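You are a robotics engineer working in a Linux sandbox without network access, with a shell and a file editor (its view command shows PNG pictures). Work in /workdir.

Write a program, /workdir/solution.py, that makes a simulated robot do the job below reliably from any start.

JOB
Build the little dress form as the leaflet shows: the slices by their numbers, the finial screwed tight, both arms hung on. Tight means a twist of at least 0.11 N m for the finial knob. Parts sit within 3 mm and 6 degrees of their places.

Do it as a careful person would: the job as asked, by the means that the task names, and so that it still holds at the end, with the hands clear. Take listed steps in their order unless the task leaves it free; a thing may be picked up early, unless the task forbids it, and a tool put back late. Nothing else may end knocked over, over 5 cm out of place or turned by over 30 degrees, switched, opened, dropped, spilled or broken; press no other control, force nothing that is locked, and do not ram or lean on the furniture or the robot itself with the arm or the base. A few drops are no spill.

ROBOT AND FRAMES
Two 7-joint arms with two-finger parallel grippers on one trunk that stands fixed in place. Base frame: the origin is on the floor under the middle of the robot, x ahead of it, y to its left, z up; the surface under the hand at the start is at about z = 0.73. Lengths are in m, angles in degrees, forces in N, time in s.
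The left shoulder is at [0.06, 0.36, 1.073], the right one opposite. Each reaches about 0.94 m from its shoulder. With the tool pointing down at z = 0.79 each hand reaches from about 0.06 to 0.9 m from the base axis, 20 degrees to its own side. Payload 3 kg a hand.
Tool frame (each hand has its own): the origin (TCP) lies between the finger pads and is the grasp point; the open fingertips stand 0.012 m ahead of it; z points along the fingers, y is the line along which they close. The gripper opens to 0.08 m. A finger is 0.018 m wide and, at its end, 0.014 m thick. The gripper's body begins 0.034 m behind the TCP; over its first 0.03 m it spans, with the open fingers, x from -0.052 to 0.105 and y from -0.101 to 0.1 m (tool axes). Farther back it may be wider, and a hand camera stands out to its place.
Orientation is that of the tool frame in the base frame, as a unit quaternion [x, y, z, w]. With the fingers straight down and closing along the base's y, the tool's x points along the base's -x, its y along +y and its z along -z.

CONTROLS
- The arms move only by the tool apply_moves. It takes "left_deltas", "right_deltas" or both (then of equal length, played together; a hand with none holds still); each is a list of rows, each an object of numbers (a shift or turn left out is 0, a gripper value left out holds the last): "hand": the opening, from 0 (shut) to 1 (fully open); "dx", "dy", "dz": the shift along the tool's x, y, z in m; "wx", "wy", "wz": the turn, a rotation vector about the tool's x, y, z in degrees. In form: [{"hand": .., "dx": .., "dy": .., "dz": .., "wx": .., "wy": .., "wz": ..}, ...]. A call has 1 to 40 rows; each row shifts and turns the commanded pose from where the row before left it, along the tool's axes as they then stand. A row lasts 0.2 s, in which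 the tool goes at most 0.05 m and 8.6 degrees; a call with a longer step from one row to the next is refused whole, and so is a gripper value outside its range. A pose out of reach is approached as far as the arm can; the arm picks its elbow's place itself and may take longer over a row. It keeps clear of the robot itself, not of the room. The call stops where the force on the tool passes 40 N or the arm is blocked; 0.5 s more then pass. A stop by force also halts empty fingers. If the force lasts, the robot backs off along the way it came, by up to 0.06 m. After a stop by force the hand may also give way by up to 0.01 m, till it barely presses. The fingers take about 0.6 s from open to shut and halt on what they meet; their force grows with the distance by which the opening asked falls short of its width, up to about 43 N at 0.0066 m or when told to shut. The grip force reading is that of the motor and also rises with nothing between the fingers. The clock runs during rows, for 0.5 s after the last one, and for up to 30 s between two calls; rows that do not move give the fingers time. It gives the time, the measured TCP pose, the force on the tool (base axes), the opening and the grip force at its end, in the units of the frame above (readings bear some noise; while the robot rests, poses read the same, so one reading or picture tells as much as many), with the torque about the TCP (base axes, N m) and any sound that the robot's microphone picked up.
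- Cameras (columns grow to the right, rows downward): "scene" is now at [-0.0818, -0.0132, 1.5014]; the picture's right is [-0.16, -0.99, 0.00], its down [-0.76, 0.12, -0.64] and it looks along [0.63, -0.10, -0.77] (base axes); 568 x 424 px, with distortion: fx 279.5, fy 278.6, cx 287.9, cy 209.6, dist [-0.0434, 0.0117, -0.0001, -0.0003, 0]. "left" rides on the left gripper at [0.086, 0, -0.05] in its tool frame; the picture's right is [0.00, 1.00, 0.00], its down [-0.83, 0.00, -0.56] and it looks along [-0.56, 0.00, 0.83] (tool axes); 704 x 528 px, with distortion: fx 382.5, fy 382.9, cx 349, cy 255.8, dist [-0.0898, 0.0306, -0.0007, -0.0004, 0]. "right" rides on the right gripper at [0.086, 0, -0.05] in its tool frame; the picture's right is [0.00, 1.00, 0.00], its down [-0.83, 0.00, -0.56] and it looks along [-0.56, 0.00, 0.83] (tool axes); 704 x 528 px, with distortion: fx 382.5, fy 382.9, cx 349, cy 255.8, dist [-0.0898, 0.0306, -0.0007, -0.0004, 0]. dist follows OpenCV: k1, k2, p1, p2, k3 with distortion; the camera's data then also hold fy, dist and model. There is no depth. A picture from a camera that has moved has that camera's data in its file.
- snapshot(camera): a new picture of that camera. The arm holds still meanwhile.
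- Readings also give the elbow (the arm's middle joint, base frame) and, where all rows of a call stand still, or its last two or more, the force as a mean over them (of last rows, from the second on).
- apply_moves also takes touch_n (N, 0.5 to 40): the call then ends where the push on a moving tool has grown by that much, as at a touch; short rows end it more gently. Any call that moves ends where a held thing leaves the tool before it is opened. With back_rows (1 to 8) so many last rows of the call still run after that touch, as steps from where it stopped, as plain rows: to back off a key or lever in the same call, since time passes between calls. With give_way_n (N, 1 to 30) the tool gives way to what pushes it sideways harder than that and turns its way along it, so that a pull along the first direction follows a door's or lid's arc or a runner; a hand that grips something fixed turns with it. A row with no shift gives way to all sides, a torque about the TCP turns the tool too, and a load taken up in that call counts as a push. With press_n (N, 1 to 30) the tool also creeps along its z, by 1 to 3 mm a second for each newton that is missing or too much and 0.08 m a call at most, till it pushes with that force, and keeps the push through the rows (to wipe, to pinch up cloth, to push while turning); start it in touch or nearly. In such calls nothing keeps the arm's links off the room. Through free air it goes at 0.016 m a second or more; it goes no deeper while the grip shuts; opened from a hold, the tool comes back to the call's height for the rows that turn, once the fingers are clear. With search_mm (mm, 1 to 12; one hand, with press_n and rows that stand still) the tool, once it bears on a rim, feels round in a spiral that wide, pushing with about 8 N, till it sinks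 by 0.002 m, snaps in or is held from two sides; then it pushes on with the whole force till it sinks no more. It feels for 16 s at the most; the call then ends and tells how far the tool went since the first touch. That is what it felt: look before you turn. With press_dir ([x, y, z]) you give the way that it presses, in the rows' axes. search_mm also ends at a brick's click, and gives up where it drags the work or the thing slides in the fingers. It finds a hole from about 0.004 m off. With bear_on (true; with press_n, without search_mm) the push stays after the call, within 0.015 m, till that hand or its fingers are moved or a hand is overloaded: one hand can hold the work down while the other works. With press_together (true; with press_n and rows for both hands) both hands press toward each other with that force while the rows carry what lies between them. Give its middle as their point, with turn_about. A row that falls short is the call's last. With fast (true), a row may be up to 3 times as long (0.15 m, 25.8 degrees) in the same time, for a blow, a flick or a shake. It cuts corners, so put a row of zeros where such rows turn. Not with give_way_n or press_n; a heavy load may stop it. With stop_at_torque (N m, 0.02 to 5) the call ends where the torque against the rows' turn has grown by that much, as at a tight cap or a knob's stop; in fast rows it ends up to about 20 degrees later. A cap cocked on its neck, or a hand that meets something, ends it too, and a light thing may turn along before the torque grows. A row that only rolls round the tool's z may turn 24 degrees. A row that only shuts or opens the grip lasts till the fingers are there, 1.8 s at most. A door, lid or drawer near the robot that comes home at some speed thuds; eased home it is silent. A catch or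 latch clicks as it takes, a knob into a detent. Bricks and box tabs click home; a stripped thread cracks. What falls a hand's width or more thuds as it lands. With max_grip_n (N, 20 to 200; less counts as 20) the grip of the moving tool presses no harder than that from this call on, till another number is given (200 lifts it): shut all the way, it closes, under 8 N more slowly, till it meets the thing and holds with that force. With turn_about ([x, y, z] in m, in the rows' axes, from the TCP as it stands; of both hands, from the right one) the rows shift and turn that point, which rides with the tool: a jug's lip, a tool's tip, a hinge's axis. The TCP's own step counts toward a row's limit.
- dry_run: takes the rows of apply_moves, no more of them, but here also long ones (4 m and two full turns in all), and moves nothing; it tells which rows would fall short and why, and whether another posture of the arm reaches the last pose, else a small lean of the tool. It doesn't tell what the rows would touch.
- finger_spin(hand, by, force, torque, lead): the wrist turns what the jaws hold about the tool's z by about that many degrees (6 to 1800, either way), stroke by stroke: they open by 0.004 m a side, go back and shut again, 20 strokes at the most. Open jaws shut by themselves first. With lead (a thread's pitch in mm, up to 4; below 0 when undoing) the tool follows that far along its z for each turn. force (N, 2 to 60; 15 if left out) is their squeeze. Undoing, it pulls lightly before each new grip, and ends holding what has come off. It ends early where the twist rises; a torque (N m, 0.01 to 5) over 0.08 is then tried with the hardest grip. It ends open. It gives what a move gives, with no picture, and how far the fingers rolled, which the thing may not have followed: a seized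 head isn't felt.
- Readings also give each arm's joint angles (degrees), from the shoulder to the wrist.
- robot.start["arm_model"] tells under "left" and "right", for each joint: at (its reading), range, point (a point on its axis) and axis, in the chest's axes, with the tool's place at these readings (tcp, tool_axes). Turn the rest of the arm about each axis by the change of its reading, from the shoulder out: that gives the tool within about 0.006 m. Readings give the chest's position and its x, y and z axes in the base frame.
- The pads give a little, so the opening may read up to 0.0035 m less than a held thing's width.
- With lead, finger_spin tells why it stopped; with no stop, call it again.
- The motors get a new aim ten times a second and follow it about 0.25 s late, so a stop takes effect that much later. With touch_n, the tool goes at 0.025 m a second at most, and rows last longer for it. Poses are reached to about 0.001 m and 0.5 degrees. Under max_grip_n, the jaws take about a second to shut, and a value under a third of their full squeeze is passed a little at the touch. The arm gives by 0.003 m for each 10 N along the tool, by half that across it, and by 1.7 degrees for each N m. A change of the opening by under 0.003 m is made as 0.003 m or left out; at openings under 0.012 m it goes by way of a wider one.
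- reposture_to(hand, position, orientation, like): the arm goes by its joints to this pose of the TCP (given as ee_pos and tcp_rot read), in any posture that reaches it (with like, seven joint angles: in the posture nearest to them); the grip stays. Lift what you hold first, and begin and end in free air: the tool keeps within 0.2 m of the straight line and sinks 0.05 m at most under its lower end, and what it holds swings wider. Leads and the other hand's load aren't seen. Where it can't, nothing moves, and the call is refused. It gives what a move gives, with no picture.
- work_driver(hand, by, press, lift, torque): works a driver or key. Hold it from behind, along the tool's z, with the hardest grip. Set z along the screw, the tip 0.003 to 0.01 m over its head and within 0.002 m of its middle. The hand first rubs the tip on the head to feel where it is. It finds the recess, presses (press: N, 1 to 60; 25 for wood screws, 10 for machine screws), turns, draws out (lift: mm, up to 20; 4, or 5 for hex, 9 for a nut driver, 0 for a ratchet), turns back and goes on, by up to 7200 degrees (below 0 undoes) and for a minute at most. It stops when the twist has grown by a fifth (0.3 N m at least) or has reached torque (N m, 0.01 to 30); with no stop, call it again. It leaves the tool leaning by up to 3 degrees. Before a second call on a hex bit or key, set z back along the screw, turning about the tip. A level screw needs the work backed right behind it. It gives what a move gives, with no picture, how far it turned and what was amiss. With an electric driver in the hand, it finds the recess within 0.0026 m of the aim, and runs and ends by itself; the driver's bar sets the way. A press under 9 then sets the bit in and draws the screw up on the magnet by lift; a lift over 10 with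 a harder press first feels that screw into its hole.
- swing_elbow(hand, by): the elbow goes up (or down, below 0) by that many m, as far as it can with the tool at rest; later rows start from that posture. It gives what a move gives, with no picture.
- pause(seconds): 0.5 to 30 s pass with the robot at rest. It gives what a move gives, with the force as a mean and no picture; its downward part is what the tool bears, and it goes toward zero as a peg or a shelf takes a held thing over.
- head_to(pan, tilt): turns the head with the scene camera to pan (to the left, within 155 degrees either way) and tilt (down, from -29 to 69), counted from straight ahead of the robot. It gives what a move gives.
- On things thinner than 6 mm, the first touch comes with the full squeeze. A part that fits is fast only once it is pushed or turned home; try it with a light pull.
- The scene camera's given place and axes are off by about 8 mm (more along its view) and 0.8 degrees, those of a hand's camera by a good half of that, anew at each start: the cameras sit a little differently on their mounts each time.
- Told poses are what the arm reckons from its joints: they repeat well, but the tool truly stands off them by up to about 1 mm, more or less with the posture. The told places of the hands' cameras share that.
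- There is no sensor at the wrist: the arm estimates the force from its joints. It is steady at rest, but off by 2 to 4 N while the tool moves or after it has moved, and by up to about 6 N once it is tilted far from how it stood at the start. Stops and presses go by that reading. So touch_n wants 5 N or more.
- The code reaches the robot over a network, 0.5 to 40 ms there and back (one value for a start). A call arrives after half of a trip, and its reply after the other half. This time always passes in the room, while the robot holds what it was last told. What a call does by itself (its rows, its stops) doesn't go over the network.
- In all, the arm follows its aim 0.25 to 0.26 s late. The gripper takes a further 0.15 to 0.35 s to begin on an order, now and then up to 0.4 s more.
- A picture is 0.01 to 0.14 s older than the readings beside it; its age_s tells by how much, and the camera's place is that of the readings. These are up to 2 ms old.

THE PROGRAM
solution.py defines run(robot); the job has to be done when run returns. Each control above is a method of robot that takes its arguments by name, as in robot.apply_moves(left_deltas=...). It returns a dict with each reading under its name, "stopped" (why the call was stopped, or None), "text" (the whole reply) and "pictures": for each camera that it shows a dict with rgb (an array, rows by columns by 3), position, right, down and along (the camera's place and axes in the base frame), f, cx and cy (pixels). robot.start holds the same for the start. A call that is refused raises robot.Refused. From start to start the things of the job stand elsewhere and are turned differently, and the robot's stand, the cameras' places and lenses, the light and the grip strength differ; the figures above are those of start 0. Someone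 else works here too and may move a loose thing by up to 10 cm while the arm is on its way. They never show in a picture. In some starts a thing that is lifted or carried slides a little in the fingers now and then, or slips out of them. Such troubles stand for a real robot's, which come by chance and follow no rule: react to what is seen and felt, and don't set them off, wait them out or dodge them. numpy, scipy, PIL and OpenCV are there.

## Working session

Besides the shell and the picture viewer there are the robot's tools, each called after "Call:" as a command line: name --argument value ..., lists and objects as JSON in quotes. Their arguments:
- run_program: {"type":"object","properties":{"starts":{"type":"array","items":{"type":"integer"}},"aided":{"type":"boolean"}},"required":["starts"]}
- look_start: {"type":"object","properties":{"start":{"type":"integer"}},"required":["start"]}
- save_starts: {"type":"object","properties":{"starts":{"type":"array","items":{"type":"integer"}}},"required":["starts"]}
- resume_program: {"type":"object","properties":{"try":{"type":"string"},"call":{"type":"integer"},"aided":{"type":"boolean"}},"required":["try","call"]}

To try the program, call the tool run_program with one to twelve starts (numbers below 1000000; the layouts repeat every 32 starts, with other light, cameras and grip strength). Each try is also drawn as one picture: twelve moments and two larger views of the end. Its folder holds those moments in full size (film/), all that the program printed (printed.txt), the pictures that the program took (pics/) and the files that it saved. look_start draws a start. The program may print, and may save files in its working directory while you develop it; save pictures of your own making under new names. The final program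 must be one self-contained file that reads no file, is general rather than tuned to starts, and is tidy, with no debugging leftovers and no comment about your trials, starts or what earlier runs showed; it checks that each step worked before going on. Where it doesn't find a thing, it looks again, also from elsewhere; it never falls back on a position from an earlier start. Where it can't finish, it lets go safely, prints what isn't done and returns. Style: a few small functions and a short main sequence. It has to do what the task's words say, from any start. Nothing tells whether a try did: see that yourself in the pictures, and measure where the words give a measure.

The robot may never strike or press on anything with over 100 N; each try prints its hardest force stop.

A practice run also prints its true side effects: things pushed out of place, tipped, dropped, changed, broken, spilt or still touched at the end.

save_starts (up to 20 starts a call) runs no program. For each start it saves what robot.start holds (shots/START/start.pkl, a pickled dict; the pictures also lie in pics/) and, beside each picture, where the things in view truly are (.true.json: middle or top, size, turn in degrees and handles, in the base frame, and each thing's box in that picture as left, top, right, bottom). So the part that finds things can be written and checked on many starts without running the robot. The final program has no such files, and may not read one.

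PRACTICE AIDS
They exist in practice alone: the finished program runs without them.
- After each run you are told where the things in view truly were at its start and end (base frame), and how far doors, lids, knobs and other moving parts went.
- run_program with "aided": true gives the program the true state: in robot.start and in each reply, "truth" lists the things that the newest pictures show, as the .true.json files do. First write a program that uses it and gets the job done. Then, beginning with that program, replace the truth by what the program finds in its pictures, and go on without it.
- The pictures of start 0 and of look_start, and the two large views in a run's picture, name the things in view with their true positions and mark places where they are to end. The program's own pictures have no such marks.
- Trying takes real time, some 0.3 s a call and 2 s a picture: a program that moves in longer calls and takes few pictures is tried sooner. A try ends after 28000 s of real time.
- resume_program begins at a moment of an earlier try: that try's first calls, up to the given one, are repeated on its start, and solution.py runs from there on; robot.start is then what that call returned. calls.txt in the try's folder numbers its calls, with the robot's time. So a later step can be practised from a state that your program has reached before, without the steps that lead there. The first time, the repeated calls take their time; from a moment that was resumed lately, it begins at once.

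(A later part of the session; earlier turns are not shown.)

```bash
cd /workdir/src; cat a_geom.py b_arm.py b_hand.py
```

```text
"""Builds the little dress form: the slices by their numbers, neck and disc, the finial screwed tight, both arms.

The hands' cameras are set right on the board's grid; parts are found by fitting their shapes to the pictures.
Each part is looked at before it is gripped, in the fingers, over its seat and after it has been let go.
"""
import contextlib
import copy
import functools
import itertools
from collections import Counter, namedtuple

import cv2
import numpy as np
from numpy.linalg import inv, norm
from scipy.linalg import block_diag, polar
from scipy.ndimage import gaussian_filter1d, maximum_filter1d
from scipy.optimize import least_squares
from scipy.spatial import ConvexHull
from scipy.spatial.distance import cdist
from scipy.spatial.transform import Rotation

MM = 0.001
UP = np.array([0.0, 0.0, 1.0])


class Trouble(Exception):
    """A step did not work out."""


# ---------------------------------------------------------------- poses (4 x 4 matrices)

def shift(x=0.0, y=0.0, z=0.0):
    pose = np.eye(4)
    pose[:3, 3] = x, y, z
    return pose


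def screw(six):
    """The pose of a shift and a rotation vector."""
    pose = shift(*six[:3])
    pose[:3, :3] = cv2.Rodrigues(np.array(six[3:6], float))[0]
    return pose


def unscrew(pose):
    return np.r_[pose[:3, 3], Rotation.from_matrix(pose[:3, :3]).as_rotvec()]


def turn(axis, degrees):
    return screw(np.radians(degrees) * np.eye(6)[3 + "xyz".index(axis)])


def stretch(axis, factor):
    return np.eye(4) + (factor - 1) * np.outer(np.r_[axis, 0], np.r_[axis, 0])


def about(point, motion):
    """A motion, made about a point in place of the origin."""
    return shift(*point) @ motion @ shift(*-point)


def unstretched(pose, middle):
    """The rigid pose that is nearest to a stretched one around a point."""
    rigid = np.eye(4)
    rigid[:3, :3] = polar(pose[:3, :3])[0]
    return placed(rigid, apply(pose, middle)) @ shift(*-middle)


def placed(pose, position):
    """The same orientation at another position."""
    return shift(*(position - pose[:3, 3])) @ pose


def apply(pose, points):
    return np.asarray(points) @ pose[:3, :3].T + pose[:3, 3]


def unit(vectors):
    return vectors / np.maximum(norm(vectors, axis=-1, keepdims=True), 1e-12)


def angle(a, b):
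    return np.degrees(np.arccos(np.clip(unit(a) @ unit(b), -1, 1)))


def apart(a, b):
    """How far the points within a decimetre of two poses lie from one another, at the most."""
    step = unscrew(inv(a) @ b)
    return norm(step[:3]) + 0.1 * norm(step[3:])


def heading(vector):
    return np.degrees(np.arctan2(vector[1], vector[0]))


def wrap(degrees, period=360):
    return (degrees + period / 2) % period - period / 2


DOWN = turn("y", 180)


# ---------------------------------------------------------------- the arms' kinematics

JOINT_RANGE = np.array([[-164, -99, -164, 6, -164, -33, -209], [164, 99, 164, 174, 164, 179, 119]])
JOINT_MARGIN = np.array([10, 8, 10, 3, 10, 8, 9])
LEVERS = np.radians([0.6, 0.6, 0.4, 0.45, 0.2, 0.2, 0.1])
UPPER_ARM, FOREARM, WRIST = (0.0825, 0, 0.316), (-0.0825, 0, 0.384), (-0.088, 0, 0.207)


def span(a, b):
    """Roughly how far the hand moves from one posture to another."""
    return abs(np.subtract(a, b)) @ LEVERS


def in_range(joints):
    return (np.minimum(joints - JOINT_RANGE[0], JOINT_RANGE[1] - joints) > JOINT_MARGIN / 2).all()


class Arm:
    """Joint angles (degrees, as they read) and poses of one arm."""

    def __init__(self, sign):
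        self.sign = sign
        self.shoulder = np.array([0.06, 0.36 * sign, 1.073])
        self.mirror = np.array([-sign, 1, -sign, 1, -sign, 1, -sign])
        self.rest = self.postures([shift(0.38, 0.38 * sign, 1.25) @ DOWN])[0][0]

    def forward(self, joints):
        """The poses of the elbow, the wrist (mirrored with the arm) and the tool."""
        q = joints * self.mirror
        elbow = (shift(*self.shoulder) @ turn("z", q[0]) @ turn("y", q[1]) @ turn("z", q[2])
                 @ shift(*UPPER_ARM) @ turn("y", q[3]))
        wrist = elbow @ shift(*FOREARM) @ turn("z", q[4]) @ turn("y", q[5])
        return elbow, wrist * (1, -self.sign, 1, 1), wrist @ shift(*WRIST) @ turn("z", q[6])

    def solutions(self, pose, rolls):
        """All postures that reach the pose with these last joint angles; NaN where there is none."""
        def spun(axis, angles):
            return Rotation.from_rotvec(np.outer(np.nan_to_num(angles), np.eye(3)[axis]))

        q7 = np.tile(np.radians(rolls), 2)
        wrist = Rotation.from_matrix(pose[:3, :3]) * spun(2, -q7)
        line = wrist.inv().apply(pose[:3, 3] - self.shoulder) - WRIST
        upper, fore = norm(UPPER_ARM), norm(FOREARM)
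        with np.errstate(all="ignore"):
            bend = np.arccos(((line ** 2).sum(1) - upper ** 2 - fore ** 2) / (2 * upper * fore))
            q4 = bend + np.arctan2(UPPER_ARM[0], UPPER_ARM[2]) - np.arctan2(FOREARM[0], FOREARM[2])
            reach = spun(1, -q4).apply(UPPER_ARM) + FOREARM
            q5 = np.arcsin(-line[:, 1] / reach[:, 0])
        q5[len(rolls):] = np.pi - q5[len(rolls):]
        q6 = np.arctan2(reach[:, 0] * np.cos(q5), reach[:, 2]) - np.arctan2(line[:, 0], line[:, 2])
        m = (wrist * spun(1, -q6) * spun(2, -q5) * spun(1, -q4)).as_matrix()
        q = np.degrees(np.c_[np.arctan2(m[:, 1, 2], m[:, 0, 2]), np.arccos(np.clip(m[:, 2, 2], -1, 1)),
                             np.arctan2(m[:, 2, 1], -m[:, 2, 0]), q4, q5, q6, q7])
        q = np.array([q, q * [1, -1, 1, 1, 1, 1, 1] + [180, 0, 180, 0, 0, 0, 0]]) * self.mirror
        return wrap(q - JOINT_RANGE.mean(0)) + JOINT_RANGE.mean(0)

    def postures(self, poses, suit=lambda postures: True):
        """The easiest postures that suit a short straight move through the poses, and their strain."""
        outward = (poses[0][:3, 3] - self.shoulder) @ poses[0][:3, :3]
        rolls = 180 - heading(outward) + np.arange(-180, 180, 3)
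        q = np.array([self.solutions(pose, rolls) for pose in poses])
        swapped = abs(q[:, ::-1] - q[0]).sum(3) < abs(q - q[0]).sum(3)
        q = np.where(swapped[..., None], q[:, ::-1], q).reshape(len(poses), -1, 7)
        room = np.minimum(q - JOINT_RANGE[0], JOINT_RANGE[1] - q) - JOINT_MARGIN
        with np.errstate(invalid="ignore"):
            fine = (room > 0).all((0, 2)) & (q[..., 3] > 40).all(0) & (np.ptp(q, axis=0) < 50).all(1)
        strain = (abs(q[..., [2, 4]]).sum(2) / 100 + np.exp(-room.clip(0) / 8).sum(2)).max(0)
        ranked = np.argsort(np.where(fine, strain, np.inf))[:min(fine.sum(), 60):5]
        return next(((q[:, index], strain[index]) for index in ranked if suit(q[:, index])), (None, np.inf))

    def akin(self, joints, tool):
        """The postures much like this one that have the tool at another pose."""
        q = self.solutions(tool, (joints * self.mirror)[6:]).reshape(-1, 7)
        return list(filter(in_range, q[(abs(q - joints) < 60).all(1)]))

    def raised(self, joints, sprinkled):
        """Postures like this one that have the tool higher up, so many of them chosen by lot."""
        found = [joints - np.eye(7)[1] * by for by in (15, 30, 50)]
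        found += list(np.random.default_rng(0).normal(found[1], 15, (sprinkled, 7)))
        tool = self.forward(joints)[2]
        outward = unit((tool[:3, 3] - self.shoulder) * (1, 1, 0))
        for up, out in itertools.product((0.06, 0.12, 0.2, 0.3), (0, -0.4, 0.3)):
            found += self.akin(joints, shift(*up * (UP + out * outward)) @ tool)
        return list(filter(in_range, found))


# ---------------------------------------------------------------- the hands

MOUNT = shift(0.086, 0, -0.05) @ turn("y", -34.2) @ turn("z", 90)


def told_pose(picture):
    pose = shift(*picture["position"])
    pose[:3, :3] = Rotation.from_matrix(np.c_[picture["right"], picture["down"], picture["along"]]).as_matrix()
    return pose


def glide(poses, step):
    """The poses of straight moves from each pose to the next, one for each row."""
    rows = []
    for start, goal in zip(poses, poses[1:]):
        way, spin = goal[:3, 3] - start[:3, 3], unscrew(inv(start) @ goal)[3:]
        count = int(np.ceil(max(norm(way) / step, np.degrees(norm(spin)) / 6, 1e-3)))
        rows += [shift(*share * way) @ start @ screw(np.r_[0, 0, 0, share * spin])
                 for share in np.arange(1, count + 1) / count]
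    return rows


def rows_through(poses):
    steps = [unscrew(inv(a) @ b) for a, b in zip(poses, poses[1:])]
    return [dict(zip(("dx", "dy", "dz", "wx", "wy", "wz"),
                     np.r_[step[:3], np.degrees(step[3:])].tolist())) for step in steps]


class Hand(Arm):
    """One arm with its gripper and camera; load is the part it holds, and hold that part's pose in the tool frame."""

    def __init__(self, robot, side):
        super().__init__(1 if side == "left" else -1)
        self.robot, self.side = robot, side
        self.mount, self.cast, self.board = MOUNT, None, None
        self.load, self.hold, self.grip = None, None, None
        self.read(robot.start)
        self.aim = self.pose

    def read(self, reply):
        self.reply, self.stopped = reply, reply["stopped"]
        self.pose = shift(*reply[self.side + "_ee_pos"])
        self.pose[:3, :3] = Rotation.from_quat(reply[self.side + "_tcp_rot"]).as_matrix()
        self.joints = np.array(reply[self.side + "_joint angles"])
        self.gap = reply[self.side + "_finger_gap"]

    def play(self, rows, **options):
        self.read(self.robot.apply_moves(**{self.side + "_deltas": rows}, **options))

    def move(self, *goals, step=0.02, rest=1, **options):
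        """Goes straight through the poses and stands still for some rows; True if nothing stopped it."""
        poses = [self.aim] + glide([self.aim, *goals], step)
        self.play(rows_through(poses + poses[-1:] * rest), **options)
        self.aim = self.pose if self.stopped or "press_n" in options else poses[-1]
        return not self.stopped

    def assume(self, joints, splits=3):
        """Goes to a posture by the joints; where that is refused, in shorter stages, and at last in a straight line."""
        goal = self.forward(joints)[2]
        try:
            self.read(self.robot.reposture_to(hand=self.side, position=goal[:3, 3].tolist(), like=joints.tolist(),
                                              orientation=Rotation.from_matrix(goal[:3, :3]).as_quat().tolist()))
        except self.robot.Refused:
            if splits:
                self.assume((self.joints + joints) / 2, splits - 1)
                self.assume(joints, splits - 1)
            else:
                self.move(goal)
        arrived = not self.stopped and apart(self.pose, goal) < 0.01
        self.aim = goal if arrived else self.pose
        if not arrived:
            raise Trouble("the %s arm did not get to its posture" % self.side)

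    def fingers(self, gap, **options):
        for _ in range(2):
            self.play([{"hand": float(np.clip(gap / 0.08, 0, 1))}], **options)
            if not self.stopped:
                break
            self.aim = self.pose

    def spin(self, **options):
        """Turns what is between the fingers; True if the twist stopped it."""
        self.read(self.robot.finger_spin(hand=self.side, **options))
        self.aim = self.pose
        return "twist" in (self.stopped or "")

    def squashed(self):
        """The pose of the held part; one of linen and foam is narrower between the fingers."""
        least = 0.7 if "linen" in SHAPES[self.load].materials else 1
        return self.pose @ stretch((0, 1, 0), np.clip((self.gap + MM) / self.grip.width, least, 1)) @ self.hold

    def finger_shapes(self):
        return [(FINGER, self.pose @ turn("z", yaw) @ shift(y=self.gap / 2)) for yaw in (0, 180)]

    def look(self):
        self.read(self.robot.pause(seconds=0.5))
        picture = self.robot.snapshot(camera=self.side)["pictures"][self.side]
        self.pose = placed(told_pose(picture) @ inv(MOUNT), self.pose[:3, 3])
        return View(picture, self.pose @ self.mount, self.cast, self.finger_shapes())
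```

```bash
cd /workdir/src; cat c_shape.py d_view.py e_calib.py
```

```text
# ---------------------------------------------------------------- the look of things (in mm)

def oval(a, front, back, z, count=32):
    """The outline of a slice; its front is toward -y."""
    around = np.arange(count) * 2 * np.pi / count
    x, y = (np.sign(v) * abs(v) ** 0.8 for v in (np.cos(around), np.sin(around)))
    return np.c_[a * x, np.where(y < 0, front, back) * y, np.full(count, z)]


def lathe(*profile, x=0.0, y=0.0, count=20):
    """The points of a round body, from its (radius, height) pairs."""
    around = np.arange(count) * 2 * np.pi / count
    return np.array([(x + r * np.cos(a), y + r * np.sin(a), z) for r, z in profile for a in around])


def block(xs, ys, zs):
    return np.array(list(itertools.product(xs, ys, zs)), float)


def square(half, zs, x=0.0):
    return block((x - half, x + half), (-half, half), zs)


class Shape:
    """Convex pieces, each a material and its corners, with points along their edges and skin."""

    def __init__(self, pieces, spacing=1.5):
        self.spacing, self.planes, edges, skin = spacing * MM, [], [], []
        for material, corners in pieces:
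            hull = ConvexHull(corners * MM)
            self.planes.append(np.unique(hull.equations.round(7), axis=0))
            edges += self.edge_points(hull, self.spacing)
            skin += [(*row, material) for row in self.skin_points(hull, 1.6 * self.spacing)]
        self.edges = np.array(edges)
        skin = list(itertools.compress(skin, self.depth(np.array([row[0] for row in skin])) < 2e-5))
        self.points, self.normals, self.materials = (np.array(column) for column in zip(*skin))
        self.corners = np.concatenate([corners for _, corners in pieces]) * MM
        self.boxes = np.array([(corners.min(0), corners.max(0)) for _, corners in pieces]) * MM
        self.box = np.array([self.corners.min(0), self.corners.max(0)])
        self.middle, self.radius = self.box.mean(0), norm(np.ptp(self.box, axis=0)) / 2
        self.cell = min(self.radius / 8, 0.015)
        few = np.unique((self.points / self.cell).round(), axis=0, return_index=True)[1]
        self.sparse, self.core = self.points[few], (self.points - 3 * MM * self.normals)[few]

    @staticmethod
    def edge_points(hull, spacing):
        """Rows of a point, the way its edge runs and the normals of the faces beside it."""
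        rows = []
        for face, corner in np.ndindex(hull.neighbors.shape):
            normals = hull.equations[[face, hull.neighbors[face, corner]], :3]
            if face < hull.neighbors[face, corner] and normals[0] @ normals[1] < 0.99999:
                a, b = hull.points[np.delete(hull.simplices[face], corner)]
                count = max(1, round(norm(b - a) / spacing))
                rows += [(a + (b - a) * (i + 0.5) / count, unit(b - a), *normals) for i in range(count)]
        return rows

    @staticmethod
    def skin_points(hull, spacing):
        """Evenly spread points on the faces, each with its normal."""
        a, b, c = hull.points[hull.simplices].transpose(1, 0, 2)
        areas = np.cumsum(norm(np.cross(b - a, c - a), axis=1)) / 2
        face = np.searchsorted(areas, np.arange(0, areas[-1], spacing ** 2))
        shares = np.outer(np.arange(len(face)), (0.7549, 0.5698)) % 1
        u, v = np.where(shares.sum(1, keepdims=True) > 1, 1 - shares, shares).T[..., None]
        return zip(a[face] + u * (b - a)[face] + v * (c - a)[face], hull.equations[face, :3])

    def depth(self, points):
        """How deep the points lie inside."""
        return -np.min([(points @ p[:, :3].T + p[:, 3]).max(1) for p in self.planes], axis=0)

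    def hides(self, eye, points, slack=0.4 * MM):
        """Which of the points the shape hides from the eye."""
        hidden, length = np.zeros(len(points), bool), norm(points - eye, axis=1)
        for planes in self.planes:
            rate = (points - eye) @ planes[:, :3].T + 1e-12
            cross = -(planes[:, :3] @ eye + planes[:, 3] + 5e-5) / rate
            enter = np.where(rate < 0, cross, 0).max(1)
            hidden |= (enter < np.where(rate > 0, cross, 9).min(1)) & (enter < 1 - slack / length)
        return hidden


OUTLINES = np.array([(43, 26, 29), (44, 27, 30), (40, 25, 27), (32, 22, 21), (33, 23, 21),
                     (37, 29, 23), (40, 33, 25), (46, 25, 24), (50, 19, 20)], float)
SLICES = {"hem": "purple", "hip": "blue", "belly": "teal", "waist": "red",
          "midriff": "lime", "rib": "orange", "bust": "pink", "shoulder": "yellow"}


def pegs(z):
    return [("wood", lathe((r, z), (r, z + 6.7), (r - 1.2, z + 7.9), x=x)) for x, r in ((14, 5.65), (-14, 3.85))]


def slice_shape(number, colour):
    def section(z, extra=0.0):
        return oval(*(OUTLINES[number - 1] * (20 - z) + OUTLINES[number] * z) / 20 + extra, z)

    pieces = [("linen", np.r_[section(0), section(20)]),
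              (colour, np.r_[section(7.1, 0.2), section(12.7, 0.2)])]
    pieces += [("black", lathe((r, -0.1), (r, 1), x=x)) for x, r in ((14, 5.9), (-14, 4.1))]
    if number < len(SLICES):
        return Shape(pieces + pegs(20) + [(colour, lathe((7.4, 19), (7.4, 20.1), y=-12.5))])
    return Shape(pieces + [("black", square(4.3, (19, 20.1), x)) for x in (-37, 37)]
                 + [("wood", square(6, (20, 30))), (colour, lathe((7.4, 19), (7.4, 20.1), x=-19))])


SHAPES = {name: slice_shape(i + 1, colour) for i, (name, colour) in enumerate(SLICES.items())}
SHAPES["stand"] = Shape([("walnut", np.r_[oval(*OUTLINES[0], 68), oval(*OUTLINES[0], 75)]),
                         ("black", lathe((65, 0), (65, 8), (14, 20), count=40)),
                         ("black", lathe((9, 20), (9, 68)))] + pegs(75))
NECK = [("linen", lathe((15.5, 0), (12.45, 26), count=32)), ("black", square(6.25, (-0.1, 1))),
        ("brass", lathe((2.95, 26), (2.95, 38.5), (2.1, 39.8), count=12))]
SHAPES["neck"] = Shape(NECK)
SHAPES["disc"] = Shape([("walnut", lathe((14.35, 0), (14.35, 4.6), count=32))])
SHAPES["neck with disc"] = Shape(NECK + [("walnut", lathe((14.35, 26), (14.35, 30.6), count=32))])
SHAPES["finial"] = Shape([("brass", lathe((7.8, 0), (7.5, 3), (5, 6))),
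                          ("brass", lathe((5, 6), (10.5, 11.1), (11, 20), (5.9, 26.4), (0.3, 29))),
                          ("brass", lathe((3.2, -0.1), (3.2, 1), count=12))])
ARMS = ("first arm", "second arm")
SHAPES[ARMS[0]] = SHAPES[ARMS[1]] = Shape([
    ("linen", np.concatenate([lathe((1.5, 0), (3.7, 2), (4.4, 5.5), (3.7, 9), (1.5, 11), x=x, y=y, count=8)
                              for x in (-3.9, 27) for y in (-5.4, 5.4)])),
    ("linen", lathe((8, 7), (11, 3), (8.5, -82), (7.5, -85), (5.5, -86.4), x=25.5)),
    ("wood", square(4, (-16, 1)))])
SHAPES["board"] = Shape([("green", block((-165, 165), (-440, 440), (-9, 0)))], 8)
SHAPES["rack"] = Shape([("wood", np.r_[oval(50, 12, 12, 0), oval(50, 12, 12, 95)])], 2)
SHAPES["leaflet"] = Shape([("paper", np.r_[block((-96, -93), (-210, 210), (4,)), block((43, 46), (-210, 210), (265,))]),
                           ("paper", block((-96, 96), (-210, 210), (0, 3)))], 5)
FINGER = Shape([("black", block((-10, 10), (-0.5, 15.5), (-7, 13))),
                ("paper", np.r_[block((-10, 10), (7, 16), (-5,)), block((-12, 12), (11, 29), (-24, -40))])], 6)


# ---------------------------------------------------------------- pictures

# For each material: the two ends of its range of tints (log red and log blue over green, counted from
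# the board's green), the tolerance around them, and its least and greatest brightness.
TINTS = {"linen": ((0.43, 0.03), (0.46, 0.0), 0.04, 35, 255),
         "wood": ((0.53, -0.11), (0.62, -0.26), 0.05, 35, 255),
         "walnut": ((0.57, 0.03), (0.72, -0.06), 0.05, 0, 150),
         "black": ((0.38, 0.15), (0.48, 0.0), 0.08, 0, 120),
         "paper": ((0.38, 0.13), (0.42, 0.06), 0.04, 70, 255),
         "brass": ((0.55, -0.55), (0.6, -1.4), (0.17, 0.08), 0, 255),
         "purple": ((0.56, 0.4), (0.8, 0.85), 0.08, 0, 255),
         "blue": ((0.27, 0.42), (-0.05, 0.75), 0.09, 0, 255),
         "teal": ((0.08, 0.14), (-0.55, 0.19), 0.045, 0, 255),
         "red": ((0.9, 0.04), (1.6, 0.08), 0.08, 0, 255),
         "lime": ((0.1, -0.15), (-0.2, -0.3), 0.055, 0, 255),
         "orange": ((0.76, -0.22), (1.0, -0.6), 0.07, 0, 255),
         "pink": ((0.7, 0.26), (0.92, 0.36), 0.06, 0, 255),
         "yellow": ((0.54, -0.48), (0.6, -1.1), 0.08, 0, 255)}


def tint(colour):
    return np.log(colour[..., ::2] + 4) - np.log(colour[..., 1:2] + 4)


class View:
    """A picture, the pose and colour cast of its camera, and the shapes (with poses) that screen it."""

    def __init__(self, picture, pose, cast=None, screens=()):
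        self.rgb = picture["rgb"].astype(np.float32)
        self.lens = np.array([[picture["f"], 0, picture["cx"]], [0, picture["fy"], picture["cy"]], [0, 0, 1]])
        self.distortion = np.array(picture["dist"], float)
        self.pose, self.cast, self.screens, self.maps = pose, cast, list(screens), {}

    def project(self, points):
        """The pixels of points in the base frame."""
        local = apply(inv(self.pose), points)
        x, y = np.moveaxis(local[..., :2] / np.maximum(local[..., 2:], 1e-3), -1, 0).clip(-2, 2)
        k1, k2, p1, p2, k3 = self.distortion
        rr = x * x + y * y
        scale = 1 + rr * (k1 + rr * (k2 + rr * k3)) + 2 * p1 * y + 2 * p2 * x
        return np.stack([x * scale + p2 * rr, y * scale + p1 * rr], -1) * self.lens.diagonal()[:2] + self.lens[:2, 2]

    def onto(self, pixels, z):
        """Where the rays through the pixels meet the level plane at height z."""
        flat = cv2.undistortPointsIter(np.array(pixels, float).reshape(-1, 1, 2), self.lens, self.distortion,
                                       None, None, (3, 20, 1e-6)).reshape(-1, 2)
        rays = np.c_[flat, np.ones(len(flat))] @ self.pose[:3, :3].T
        return self.pose[:3, 3] + rays * ((z - self.pose[2, 3]) / np.minimum(rays[:, 2:], -1e-3))

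    def sample(self, pixels, image=None):
        image = self.rgb if image is None else image
        flat = pixels.reshape(-1, 2).astype(np.float32)
        padded = np.resize(flat, (len(flat) // 512 + 1, 512, 2)) if len(flat) else np.zeros((1, 1, 2), np.float32)
        values = cv2.remap(image, padded, None, cv2.INTER_LINEAR, borderMode=cv2.BORDER_REPLICATE)
        return values.reshape(-1, *image.shape[2:])[:len(flat)].reshape(pixels.shape[:-1] + image.shape[2:])

    def frames(self, points, border=3):
        pixels = self.project(points)
        return ((pixels > border) & (pixels < np.array(self.rgb.shape[1::-1]) - border)).all(-1)

    def shows(self, points, screens=()):
        """Which points lie in the picture and behind no screen."""
        seen = self.frames(points)
        for shape, pose in self.screens + list(screens):
            eye, local = inv(pose)[:3] @ self.pose[:, 3], apply(inv(pose), points[seen])
            near = norm(np.cross(unit(local - eye), shape.middle - eye), axis=1) < shape.radius
            seen[np.flatnonzero(seen)[near]] = ~shape.hides(eye, local[near])
        return seen

    def outline(self, shape, pose, screens=()):
        """Points on the shape's creases and contours that show, and the way they run."""
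        points, ways, normals = shape.edges[:, 0], shape.edges[:, 1], shape.edges[:, 2:]
        facing = np.einsum("nij,nj->ni", normals, inv(pose)[:3] @ self.pose[:, 3] - points) > 0
        crease = (normals[:, 0] * normals[:, 1]).sum(1) < 0.6
        keep = np.flatnonzero((facing[:, 0] != facing[:, 1]) | (facing.all(1) & crease))
        keep = keep[self.shows(apply(pose, points[keep]), [(shape, pose), *screens])]
        return points[keep], ways[keep]

    def likeness(self, material):
        """For each pixel, how much it looks like that material (0 to 1)."""
        if material not in self.maps:
            first, last, tolerance, dark, bright = TINTS[material]
            smooth, way = cv2.GaussianBlur(self.rgb, (0, 0), 0.7), np.float32(np.subtract(last, first) / tolerance)
            off = (tint(smooth) - np.float32(self.cast + first)) / np.float32(tolerance)
            off -= (off @ way / (way @ way)).clip(0, 1)[..., None] * way
            lit = (smooth[..., 1] >= dark) & (smooth[..., 1] <= bright)
            self.maps[material] = np.exp(-(off[..., 0] ** 2 + off[..., 1] ** 2) / 2) * lit
        return self.maps[material]

    def contrast(self, pixels, normals, offsets):
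        """How sharply the picture changes across an edge, at these offsets from each of its pixels."""
        along = np.linspace(-1.5, 1.5, 3)[:, None, None, None] * normals[:, None, ::-1] * (1, -1)
        colour = self.sample(pixels[:, None] + offsets[:, None] * normals[:, None] + along).mean(0)
        change = gaussian_filter1d(colour, 1.4, axis=1, order=1, mode="nearest") * 2
        shade = (change * unit(colour + 5)).sum(2)
        hue = np.maximum((change ** 2).sum(2) - shade ** 2, 0)
        return np.sqrt(shade ** 2 + 16 * hue) / (norm(colour.mean(1), axis=1, keepdims=True) + 30)


def fit(shape, pose, views, spread, reach=8, screens=(), squeeze=np.zeros(3), axes=np.eye(3)):
    """Moves a shape till its edges lie on those in the pictures; gives its pose and the share that do.

    spread: how far it may be off, along (mm) and about (degrees) the axes; reach: in pixels;
    squeeze: the line along which the shape may be narrower or wider.
    """
    stiff = block_diag(axes, axes, 1) / np.r_[np.multiply(spread[:3], MM), np.radians(spread[3:]), 0.03]
    prior, drift = stiff @ stiff.T, np.zeros(7)
    for width in (reach, max(reach / 2, 3), 3):
        offsets, middle = np.arange(-width - 2, width + 2.1, 0.5), apply(pose, shape.middle)
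        found = [edge_evidence(view, shape, pose, offsets, screens) for view in views]
        if sum(len(points) for points, _, _ in found) < 12:
            return pose, 0.0
        points, across, evidence = (np.concatenate(column) for column in zip(*found))
        slopes = np.c_[across, np.cross(points - middle, across), (across @ squeeze) * ((points - middle) @ squeeze)]
        step = np.zeros(7)
        for blur in np.geomspace(width / 2.5, 0.8, 12):
            weights = evidence * np.exp(-0.5 * ((offsets - (slopes @ step)[:, None]) / blur) ** 2)
            total = weights.sum(1) + 1e-9
            trust = total / (total + 0.4) / (6 * max(blur, 1) ** 2)
            step = np.linalg.solve((slopes.T * trust) @ slopes + prior,
                                   slopes.T @ (trust * (weights @ offsets) / total) - prior @ drift)
        pose, drift = about(middle, screw(step) @ stretch(squeeze, 1 + step[6])) @ pose, drift + step
    exposure = min(1, max(len(points) for points, _, _ in found) * shape.spacing / (2 * shape.radius))
    return pose, exposure ** 2 * np.mean(np.max(evidence * (abs(offsets - (slopes @ step)[:, None]) < 0.6), axis=1))


def edge_evidence(view, shape, pose, offsets, screens):
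    """The shape's edge points, how a shift moves each across its edge in the picture, and where edges are seen."""
    points, ways = view.outline(shape, pose, screens)
    points, ways = apply(pose, points), ways @ pose[:3, :3].T
    pixels = view.project(points)
    motion = (view.project(points[:, None] + 1e-5 * np.eye(3)) - pixels[:, None]) / 1e-5
    normals = unit(np.einsum("ni,nij->nj", ways, motion))[:, ::-1] * (1, -1)
    contrast = view.contrast(pixels, normals, offsets)
    crest = maximum_filter1d(contrast, 7, axis=1) + 1e-6
    evidence = (contrast / crest) ** 4 * crest ** 2 / (crest ** 2 + 0.05 ** 2)
    return points, np.einsum("nij,nj->ni", motion, normals), evidence


# ---------------------------------------------------------------- the board, whose grid sets the cameras right

BOARD_Z, TABLE_Z, TABLE_FRONT = 0.739, 0.730, -0.2


def greenish(colour):
    return (colour[..., 1] > 1.05 * colour[..., 0]) & (colour[..., 1] > 0.95 * colour[..., 2])


def find_board(views):
    """The board is the large green rectangle on the table."""
    step = 4 * MM
    x, y = np.meshgrid(np.arange(0, 1.2, step), np.arange(-0.9, 0.9, step))
    plane, votes = np.dstack([x, y, np.full_like(x, BOARD_Z)]), np.zeros(x.shape)
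    for view in views:
        seen = view.frames(plane) & (norm(plane - view.pose[:3, 3], axis=2) < 2 * (view.pose[2, 3] - BOARD_Z))
        votes[seen] += np.where(greenish(view.sample(view.project(plane[seen]))), 1, -0.6)
    best, patch = (0.3, None), np.dstack([*np.meshgrid(np.arange(-65, 66), np.arange(-120, 121)), np.zeros((241, 131))])
    green = np.sign(votes).clip(-0.4, 1)
    for yaw in np.arange(-10, 10.1, 1.0):
        inside = (abs(apply(turn("z", -yaw), patch * step))[..., :2] < SHAPES["board"].box[1, :2]).all(2)
        match = cv2.filter2D(green, -1, inside / inside.sum(), borderType=cv2.BORDER_CONSTANT)
        if match.max() > best[0]:
            best = match.max(), shift(*plane.reshape(-1, 3)[match.argmax()]) @ turn("z", yaw)
    return best[1]


def colour_cast(views, board):
    """The tint of the board's green in these views."""
    points = apply(board, SHAPES["board"].points)
    colours = np.concatenate([view.sample(view.project(points[view.shows(points)])) for view in views])
    return np.median(tint(colours[greenish(colours)]), axis=0)


def grid_lines(view, board, reach):
    """Pieces of the board's main grid lines: a point of each, its normal and the ray that it is seen on."""
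    xs, ys = np.arange(-150, 151, 50) * MM, np.arange(-425, 426, 50) * MM
    middles, normals = np.array([((x, y + 0.025, 0), (1, 0, 0)) for x in xs for y in ys[:-1]]
                                + [((x + 0.025, y, 0), (0, 1, 0)) for x in xs[:-1] for y in ys]).transpose(1, 0, 2)
    near = view.frames(apply(board, middles), 25) & (norm(apply(board, middles) - view.pose[:3, 3], axis=1) < 0.45)
    middles, normals = middles[near], normals[near]
    offsets, along = np.arange(-reach, reach, 0.25 * MM), np.linspace(-0.018, 0.018, 19)
    patches = (middles[:, None, None] + offsets[:, None, None] * normals[:, None, None]
               + along[:, None] * np.cross(normals, UP)[:, None, None])
    colour = view.sample(view.project(apply(board, patches)))
    bright = np.log(colour.sum(3) + 3).mean(2)
    ridge = gaussian_filter1d(bright, 2, mode="nearest") - gaussian_filter1d(bright, 8, mode="nearest")
    crest = ridge[:, 1:-1].argmax(1) + 1
    before, top, after = (ridge[np.arange(len(ridge)), crest + i] for i in (-1, 0, 1))
    curvature = np.maximum(4 * top - 2 * (before + after), 1e-9)
    offset = offsets[crest] + 0.25 * MM * np.clip((after - before) / curvature, -1, 1)
    good = (greenish(colour).mean((1, 2)) > 0.9) & (top > 0.03)
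    return middles[good], normals[good], apply(inv(view.pose) @ board, middles + offset[:, None] * normals)[good]


def grid_errors(camera, board, lines):
    middles, normals, rays = lines
    camera = inv(board) @ camera
    rays = rays @ camera[:3, :3].T
    return ((camera[:3, 3] - rays * camera[2, 3] / rays[:, 2:] - middles) * normals).sum(1) / MM


def calibrate(views, board):
    """Corrects the poses of one camera's views; gives the error of its mount and the board's exact pose."""
    told, guess = [view.pose for view in views], np.zeros(10)

    def poses(x):
        return [pose @ screw(x) for pose in told], board @ screw(np.r_[x[6:9], 0, 0, x[9]])

    def errors(x):
        cameras, where = poses(x)
        return np.concatenate([grid_errors(camera, where, found) for camera, found in zip(cameras, lines)]
                              + [x * (50, 50, 50, 30, 30, 30, 10, 10, 500, 10)])

    for reach in np.array([22, 14, 8, 4, 3]) * MM:
        lines = [grid_lines(view, poses(guess)[1], reach) for view in views]
        guess = least_squares(errors, guess, loss="cauchy", f_scale=reach * 150).x
        for view, pose in zip(views, poses(guess)[0]):
            view.pose = pose
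    if np.sum(abs(errors(guess)) < 0.5) < 80:
        raise Trouble("the board's grid is not seen well")
    return screw(guess), poses(guess)[1]
```

```bash
cd /workdir/src; cat f_search.py g_room.py
```

```text
# ---------------------------------------------------------------- finding parts

UPRIGHT, ON_SIDE = np.eye(4), [turn("x", 90), turn("x", -90)]
# For each kind of part: the materials that give it away and the ways it can lie, the main ones first.
KINDS = {name: (("linen", colour), [UPRIGHT, turn("x", 161), turn("x", -161), *ON_SIDE])
         for name, colour in SLICES.items()}
KINDS.update(stand=(("walnut",), [UPRIGHT]), disc=(("walnut",), [UPRIGHT]),
             neck=(("linen", "brass"), [UPRIGHT, turn("y", 97)]),
             finial=(("brass",), [turn("y", 90), turn("y", 77.5), UPRIGHT]))
KINDS["neck with disc"] = KINDS["disc"]
KINDS.update({arm: (("linen",), [*ON_SIDE, turn("y", -73)]) for arm in ARMS})
SEEN, CERTAIN = 0.3, 0.5
ROUND = ("neck", "disc", "finial")
LIMB = np.array([0.0255, 0, 0])


def settled(shape, pose, board):
    """The pose lowered onto the board or the table; over the board's edge the shape leans."""
    pose = inv(board) @ pose
    pose = shift(z=-apply(pose, shape.corners)[:, 2].min()) @ pose
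    points, middle, (bottom, half) = apply(pose, shape.corners), apply(pose, shape.middle), SHAPES["board"].box
    axis = np.argmax(abs(middle[:2]) - half[:2])
    outward = np.eye(3)[axis] * np.sign(middle[axis])
    overhang = points[points[:, 2] < MM] @ outward - half[axis]
    if overhang.min() > 0:
        return board @ shift(z=bottom[2]) @ pose
    if abs(middle[axis]) > half[axis]:
        lean = np.arcsin(-bottom[2] / max(overhang.max(), 25 * MM)) * np.cross(UP, outward)
        pose = screw(np.r_[outward * half[axis], lean]) @ shift(*-outward * half[axis]) @ pose
    return board @ pose


def at_rest(shape, pose, board):
    """A part that is seen nearly flat on the board or the table lies quite flat."""
    middle = apply(pose, shape.middle)
    flat = settled(shape, shift(*middle) @ turn("z", heading(pose[:3, 0])) @ shift(*-shape.middle), board)
    return flat if angle(flat[:3, 2], pose[:3, 2]) < 7 and norm(apply(flat, shape.middle) - middle) < 3 * MM else pose


def colour_match(kind, pose, views, shifts=np.zeros((1, 3)), screens=()):
    """How well the pictures show a part's materials on it and not around it, for each shift of it (0 to 1)."""
    shape, found, around = SHAPES[kind], {}, [np.zeros((len(shifts), 1))]
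    points, normals = apply(pose, shape.points), shape.normals @ pose[:3, :3].T
    for view in views:
        def likeness(chosen, material):
            chosen = chosen[::len(chosen) // 30 + 1]
            chosen = chosen[view.shows(chosen, screens)]
            return view.sample(view.project(chosen + shifts[:, None]), view.likeness(material))

        facing = (normals * unit(view.pose[:3, 3] - points)).sum(1)
        for material in np.unique(shape.materials[facing > 0.35]):
            patch = points[(facing > 0.35) & (shape.materials == material)]
            found.setdefault(material, []).append(likeness(patch, material))
        halo = (points + 3 * MM * normals)[abs(facing) < 0.2]
        beyond = apply(inv(pose), 3 * halo - 2 * view.pose[:3, 3])
        around.append(likeness(halo[~shape.hides(inv(pose)[:3] @ view.pose[:, 3], beyond)], KINDS[kind][0][0]))
    found = [values for values in map(np.hstack, found.values()) if values.shape[1] > 2] or [np.zeros((len(shifts), 1))]
    match = np.average([np.log(values.mean(1) + 0.03) for values in found], 0, [values.shape[1] for values in found])
    return np.exp(match) * (1 - 0.6 * np.hstack(around).mean(1))


def colour_spots(kind, rest, views, area, board, others):
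    """The places in an area (a grid of points) above which the most of a part's materials show."""
    shape, votes = SHAPES[kind], []
    points = apply(shift(z=-apply(rest, shape.corners)[:, 2].min()) @ rest, shape.points)
    for material in KINDS[kind][0]:
        own = points[(shape.materials == material) & (shape.normals @ rest[2, :3] > -0.3)]
        plane, total, count = area + own[:, 2].mean() * UP, 0, 0.3
        for view in views:
            weight = view.frames(plane) * (0.3 / norm(plane - view.pose[:3, 3], axis=2)).clip(0, 1) ** 3
            total, count = total + weight * view.sample(view.project(plane), view.likeness(material)), count + weight
        size = 0.7 * points[:, :2].std(0).mean() * (1 + len(votes)) / norm(area[0, 1] - area[0, 0])
        votes.append(cv2.GaussianBlur(total / count * (apply(inv(board), area)[..., 0] > TABLE_FRONT), (0, 0), size))
    strength = np.prod(np.add(votes, 0.002), axis=0)
    peaks = (strength == cv2.dilate(strength, np.ones((9, 9)))) & (votes[0] > 0.05)
    for other, pose in others:
        peaks[peaks] = other.depth(apply(inv(pose), area[peaks] + 0.01 * UP)) < -4 * MM
    strength = strength[peaks]
    return area[peaks][np.argsort(-strength)[:min(6, np.sum(strength > 0.05 * strength.max(initial=0)))]]


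def overlap(kind, pose, others):
    """The greatest share of a part that would lie inside another thing."""
    points = apply(pose, SHAPES[kind].core)
    return max((np.mean(shape.depth(apply(inv(place), points)) > 0) for shape, place in others
                if norm(apply(place, shape.middle) - points[0]) < shape.radius + 2 * SHAPES[kind].radius), default=0)


def judge(kind, pose, views, spread, reach=8, screens=(), trust=0.0, **options):
    """Fits a part to the pictures; gives how well they bear it out (0 to 1), and its pose.

    trust: the least that its colours count for, where the part is expected but may lie in deep shade.
    """
    pose, edges = fit(SHAPES[kind], pose, views, spread, reach, screens, **options)
    colours = colour_match(kind, pose, views, screens=[(SHAPES[kind], pose), *screens])[0]
    return edges * max(trust, colours) * (overlap(kind, pose, screens) < 0.45), pose


def nearest(views, point, count=3):
    seeing = [view for view in views if view.frames(point, 20) and view.shows(point[None])[0]]
    return sorted(seeing, key=lambda view: norm(view.pose[:3, 3] - point))[:count]


def sweep(kind, rest, spot, views, board, yaws, step):
    """For each yaw of a part that lies near a spot: the best match of its colours, and the pose."""
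    shape, shifts, guesses = SHAPES[kind], block(range(-4, 5), range(-4, 5), (0,)) * step, []
    for yaw in (0,) if kind in ROUND and abs(rest[2, 2]) > 0.9 else yaws:
        pose = shift(*spot) @ turn("z", yaw) @ rest @ shift(*-shape.middle)
        match = colour_match(kind, settled(shape, pose, board), views, shifts)
        guesses.append((match.max(), settled(shape, shift(*shifts[match.argmax()]) @ pose, board)))
    return guesses


def best_of(guesses):
    return max(guesses, key=lambda guess: guess[0], default=(0.0, None))


def lookalikes(kind, pose):
    """The pose and those that look much the same: an oval part front to back, an arm rolled about its limb."""
    if kind in ARMS:
        return [pose @ about(LIMB, turn("z", roll)) for roll in range(0, 360, 30)]
    return [pose @ about(SHAPES[kind].middle, turn("z", yaw)) for yaw in (0, 180)[:1 + (kind not in ROUND)]]


def climb(kind, pose, views, screens):
    """Tips and shifts a part, in ever smaller steps, till its colours match best."""
    shape, shifts = SHAPES[kind], block(*[(0, -1, 1)] * 3)
    for degrees, axis in itertools.product((20, 14, 10, 7, 5), "xyz"):
        steps = shifts * np.radians(degrees) * shape.radius / 4
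        poses = [pose @ about(shape.middle, turn(axis, sign * degrees)) for sign in (0, -1, 1)]
        match = np.array([colour_match(kind, tipped, views, steps, screens) for tipped in poses])
        best, step = np.unravel_index(match.argmax(), match.shape)
        pose = shift(*steps[step]) @ poses[best]
    return pose


def refit(kind, pose, views, screens=(), **options):
    """Fits a part that may have shifted and tipped a good deal; gives its rating and pose."""
    def tried(guess):
        return judge(kind, guess, views, (4, 4, 4, 10, 10, 10), 14, screens, **options)

    found = judge(kind, pose, views, (2, 2, 2, 4, 4, 4), 14, screens, **options)
    if found[0] < CERTAIN:
        found = best_of([found, tried(climb(kind, pose, views, screens))])
    lots = np.random.default_rng(0).normal(0, (0.004,) * 3 + (0.2,) * 3, (20, 6))
    for lot in np.r_[lots, lots / 3]:
        if found[0] < CERTAIN:
            guess = found[1] if found[0] > 0.2 else pose
            found = best_of([found, tried(guess @ about(SHAPES[kind].middle, screw(lot)))])
    return found


def guesses_at(kind, rest, views, area, board, others):
    """For a part that lies in one way: at each likely spot, the poses that match the pictures' colours best."""
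    shape, least = SHAPES[kind], 0.1
    for spot in colour_spots(kind, rest, views, area, board, others):
        close, yaws = nearest(views, spot + 0.02 * UP, 2), range(0, 360, 15 if kind in ARMS else 45)
        match, pose = best_of(sweep(kind, rest, spot, close, board, yaws, 2 * MM + shape.radius / 14))
        if match > least:
            turned = sweep(kind, rest, apply(pose, shape.middle), close, board, range(0, 360, 12), 1.5 * MM)
            matches = np.array([match for match, _ in turned])
            crests = (matches == maximum_filter1d(matches, 5, mode="wrap")) & (matches >= 0.7 * matches.max())
            least = max(least, 0.4 * matches.max())
            yield [turned[index][1] for index in np.argsort(-matches) if crests[index]][:3]


def search(kind, views, area, board, others=()):
    """Looks for a part within an area (a grid of points) among other things; gives its rating and pose."""
    def close(pose):
        return nearest(views, apply(pose, SHAPES[kind].middle))

    def tried(pose):
        rating, pose = judge(kind, pose, close(pose), (5, 5, 3, 4, 4, 10), 8, others)
        return rating * (overlap(kind, pose, others) < 0.05), pose

    found, rough = [], []
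    for poses in (poses for rest in KINDS[kind][1] for poses in guesses_at(kind, rest, views, area, board, others)):
        found += map(tried, poses)
        rough.append(poses[0])
        if best_of(found)[0] > CERTAIN + 0.15 * (kind not in SLICES):
            break
    for pose in rough:
        if best_of(found)[0] < CERTAIN:
            found.append(tried(climb(kind, pose, close(pose), others)))
    rating, pose = best_of(found)
    for _ in range(2):
        rating, pose = best_of(map(tried, lookalikes(kind, pose))) if rating else (0, None)
        if 0.1 < rating < CERTAIN:
            rating, pose = tried(refit(kind, pose, close(pose), others)[1])
    return rating, pose


def laid_down(kind, rating, pose, views, board, others):
    """For a part that looks much the same however it is tipped: a way of lying at rest, if one fits about as well."""
    shape, fits = SHAPES[kind], [(rating - 0.15, pose)]
    middle = apply(pose, shape.middle)
    for view, rest in itertools.product(views[:1], KINDS[kind][1]):
        height = apply(settled(shape, shift(*middle) @ rest @ shift(*-shape.middle), board), shape.middle)[2]
        for yaw in range(0, 1 if rest is UPRIGHT else 360, 20):
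            way = turn("z", heading(pose[:3, 2]) + yaw) @ rest @ shift(*-shape.middle)
            guess = shift(*view.onto(view.project(middle), height)[0]) @ way
            fits.append(judge(kind, guess, views, (3, 3, 1, 1, 1, 6), 8, others))
    return best_of(fits)[1]


def find_leaflet(view, board):
    """The leaflet stands behind the board, where it hides the table's wood; gives its rating and pose."""
    face = block((0,), np.arange(-0.245, 0.25, 0.014), np.arange(-0.021, 0.12, 0.014))
    outside = np.where((abs(face[:, 1]) > 0.21) | (face[:, 2] < 0), 1, -1)
    shifts, guesses = block(np.arange(-0.12, 0.15, 0.01), np.arange(-0.3, 0.3, 0.01), (0,)), []
    for yaw in range(-24, 25, 3):
        pose = board @ shift(0.33, 0, TABLE_Z - BOARD_Z) @ turn("z", yaw)
        points = apply(pose @ shift(-0.096, 0, 0.004) @ turn("y", 28), face) + shifts[:, None]
        match = np.sqrt(view.sample(view.project(points), view.likeness("wood"))) @ outside
        guesses.append((match.max(), shift(*shifts[match.argmax()]) @ pose))
    return best_of(fit(SHAPES["leaflet"], pose, [view], (20, 20, 2, 0.5, 0.5, 4), 10)[::-1]
                   for _, pose in sorted(guesses, key=lambda guess: -guess[0])[:4])


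def refit_leaflet(pose, views):
    """The leaflet's pose as closer views show it, if they do."""
    pose = shift(*pose[:2, 3], TABLE_Z) @ turn("z", heading(pose[:3, 0]))
    fits = [fit(SHAPES["leaflet"], pose @ shift(x), views, (15, 15, 0.3, 0.1, 0.1, 3), 20)[::-1]
            for x in (-0.025, 0, 0.025)]
    return best_of([(CERTAIN, pose), *fits])[1]


def grid_around(pose, depth, width):
    x, y = np.meshgrid(np.arange(-depth, depth, 4 * MM), np.arange(-width, width, 4 * MM))
    return apply(pose, np.dstack([x, y, np.zeros_like(x)]))


# ---------------------------------------------------------------- keeping clear of things

def box(xs, ys, zs):
    """The low and the high corner."""
    return np.array([xs, ys, zs], float).T * MM


HAND_BODY = np.array([box((-26, 26), (-105, 105), (-60, -32)), box((-35, 35), (-106, 106), (-115, -54)),
                      box((-55, 0), (-25, 25), (-110, -46)), box((0, 80), (-10, 10), (-100, -48)),
                      box((68, 108), (-20, 20), (-72, -31))])
SIDE_ROOM = 0.65


def hand_boxes(gap):
    inner = gap / 2 / MM
    finger = np.array([box((-9.3, 9.3), (inner, inner + 15), (-8, 12.1)),
                       box((-12, 12), (inner + 5, inner + 29), (-36, -8))])
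    return np.concatenate([HAND_BODY, finger, finger * (1, -1, 1)])


def box_corners(boxes):
    return np.concatenate([block(*corners.T) for corners in boxes])


def box_distance(boxes, points):
    (low, high), points = boxes.transpose(1, 2, 0)[..., None], np.ascontiguousarray(points.T)[:, None]
    return np.sqrt(np.square(np.minimum(np.maximum(points, low), high) - points).sum(0).min(0))


# Along the forearm, which bulges to one side: how far to that side, how far back from the wrist, and the radius.
FOREARM_BALLS = MM * np.array([(0, 0, 68), (75, 0, 68), (75, 60, 60), (45, 120, 70),
                               (20, 180, 75), (0, 250, 75), (0, 320, 85)])


def link_balls(elbow, wrist, tool):
    """Balls (centre and radius) that cover the arm from its elbow to its hand."""
    forearm = wrist[:3, 3] + FOREARM_BALLS[:, :2] @ (wrist[:3, 1], -elbow[:3, 2])
    flange = apply(tool, np.outer((-0.14, -0.19, -0.24), UP))
    centres = np.r_[apply(elbow, [(0, -0.055, 0), (0, 0.055, 0)]), forearm, flange]
    return np.c_[centres, np.r_[0.085, 0.085, FOREARM_BALLS[:, 2], 0.06, 0.065, 0.06]]


def arm_balls(frames, gap):
    """Balls that cover an arm and its hand."""
    points = apply(frames[2], np.concatenate([block(*np.linspace(*corners, 4).T) for corners in hand_boxes(gap)]))
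    return np.r_[link_balls(*frames), np.c_[points, np.full(len(points), 0.008)]]


def shape_balls(shape, pose):
    return np.c_[apply(pose, shape.sparse), np.full(len(shape.sparse), shape.cell / 2 + MM)]


class Room:
    """Where things are, and how the arms get about between them."""

    def __init__(self, robot):
        self.robot, self.hands = robot, [Hand(robot, "left"), Hand(robot, "right")]
        self.places, self.mounted, self.begun, self.tried = {}, [], set(), Counter()
        self.board, self.floor, self.bare_stand = shift(0.6, 0, BOARD_Z), 1.0, None

    def other(self, hand):
        return self.hands[hand is self.hands[0]]

    def wariness(self, name, hand, grip):
        """What counts against a grip that has been tried before."""
        return self.tried[name, hand.side, grip.pose.tobytes()] / 2

    def things(self, *without):
        """The shapes and poses of the things that no hand holds."""
        without = [*without, *(hand.load for hand in self.hands)]
        return [(SHAPES[name], pose) for name, pose in self.places.items() if name not in without]

    def obstacles(self, focus=None, without=()):
        """Balls that cover the things that no hand holds, finely near the focus."""
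        found = [np.zeros((0, 4))]
        for shape, pose in self.things(*without):
            balls = shape_balls(shape, pose)
            if focus is not None:
                fine = np.c_[apply(pose, shape.points), np.full(len(shape.points), shape.spacing)]
                balls = np.r_[fine[norm(fine[:, :3] - focus, axis=1) < 0.06],
                              balls[norm(balls[:, :3] - focus, axis=1) > 0.055]]
            found.append(balls)
        return np.concatenate(found)

    def other_arm(self, hand):
        """Balls that cover the other arm and what it holds."""
        other = self.other(hand)
        balls = arm_balls(other.forward(other.joints), other.gap)
        return np.r_[balls, shape_balls(SHAPES[other.load], other.pose @ other.hold)] if other.load else balls

    def hand_clearance(self, tool, boxes, obstacles):
        """How far boxes that ride with the tool stay from the obstacles, the table and the wall."""
        corners = apply(inv(self.board) @ tool, box_corners(boxes))
        off_board = (abs(corners[:, :2]) > SHAPES["board"].box[1, :2] + 3 * MM).any(1)
        height = corners[:, 2] + BOARD_Z - self.floor + off_board * (BOARD_Z - TABLE_Z)
        near = obstacles[norm(obstacles[:, :3] - tool[:3, 3], axis=1) < 0.2 + obstacles[:, 3]]
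        return min(height.min(), SIDE_ROOM - abs(corners[:, 1]).max(),
                   np.min(box_distance(boxes, apply(inv(tool), near[:, :3])) - near[:, 3], initial=0.05))

    def arm_clearance(self, frames, obstacles):
        balls = link_balls(*frames)
        room = np.minimum(balls[:, 2] - self.floor, SIDE_ROOM + 0.02 - abs(apply(inv(self.board), balls[:, :3])[:, 1]))
        free = np.min(cdist(balls[:, :3], obstacles[:, :3]) - obstacles[:, 3], axis=1, initial=1)
        return (np.minimum(room, free) - balls[:, 3]).min()

    def posture_clearance(self, frames, gap, obstacles):
        return min(self.hand_clearance(frames[2], hand_boxes(gap), obstacles), self.arm_clearance(frames, obstacles))

    def clearance(self, hand, joints, obstacles):
        """How far an arm in some posture, and what it holds, stay from everything."""
        frames = hand.forward(joints)
        load = self.hand_clearance(frames[2] @ hand.hold, SHAPES[hand.load].boxes, obstacles) if hand.load else 1
        return min(load, self.posture_clearance(frames, hand.gap, obstacles))

    def peril(self, name, tool):
        """How far beyond the table's front a part could roll if it fell from the tool."""
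        x, _, height = apply(inv(self.board), tool[:3, 3])
        return max(0, TABLE_FRONT - x + 0.06 + height * (0.4 if name in ROUND else 0.1))

    def route(self, hand, goal):
        """Postures by which the arm gets to the goal posture, clear of everything."""
        clearance = functools.partial(self.clearance, hand, obstacles=np.r_[self.obstacles(), self.other_arm(hand)])

        @functools.cache
        def toll(a, b):
            """The length of a stage, and much more where a load could fall off the table."""
            perils = [self.peril(hand.load, hand.forward(joints)[2]) for joints in np.linspace(a, b, 5) if hand.load]
            return span(a, b) * (1 + 10 * sum(perils)) + 0.05 * (a != b)

        @functools.cache
        def clear(a, b, margin):
            for joints in np.linspace(a, b, int(span(a, b) / 0.02) + 2):
                if clearance(joints) < min(margin, *(least + 0.1 * span(joints, end) for end, least in ends.items())):
                    return False
            return True

        start, goal = tuple(hand.joints), tuple(goal)
        ends = {end: min(clearance(end) * np.array([0.6, 1]) - 2 * MM).clip(None, 0.012) for end in (start, goal)}
        for sprinkled, margin in ((0, 0.025), (50, 0.025), (50, 0.012)):
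            outs = [[end] + [tuple(joints) for joints in hand.raised(end, sprinkled)] for end in (start, goal)]
            paths = [(start, first, *middle, last, goal) for first, last in itertools.product(*outs)
                     for middle in ((), (tuple(hand.rest),))]
            for path in sorted(paths, key=lambda path: sum(map(toll, path, path[1:]))):
                if (clear(*path[:2], ends[start]) and clear(*path[-2:], ends[goal])
                        and all(clear(a, b, margin) for a, b in zip(path[1:-2], path[2:-1]))):
                    return [np.array(b) for a, b in zip(path, path[1:]) if a != b]
        raise Trouble("the %s arm has no free way" % hand.side)
```

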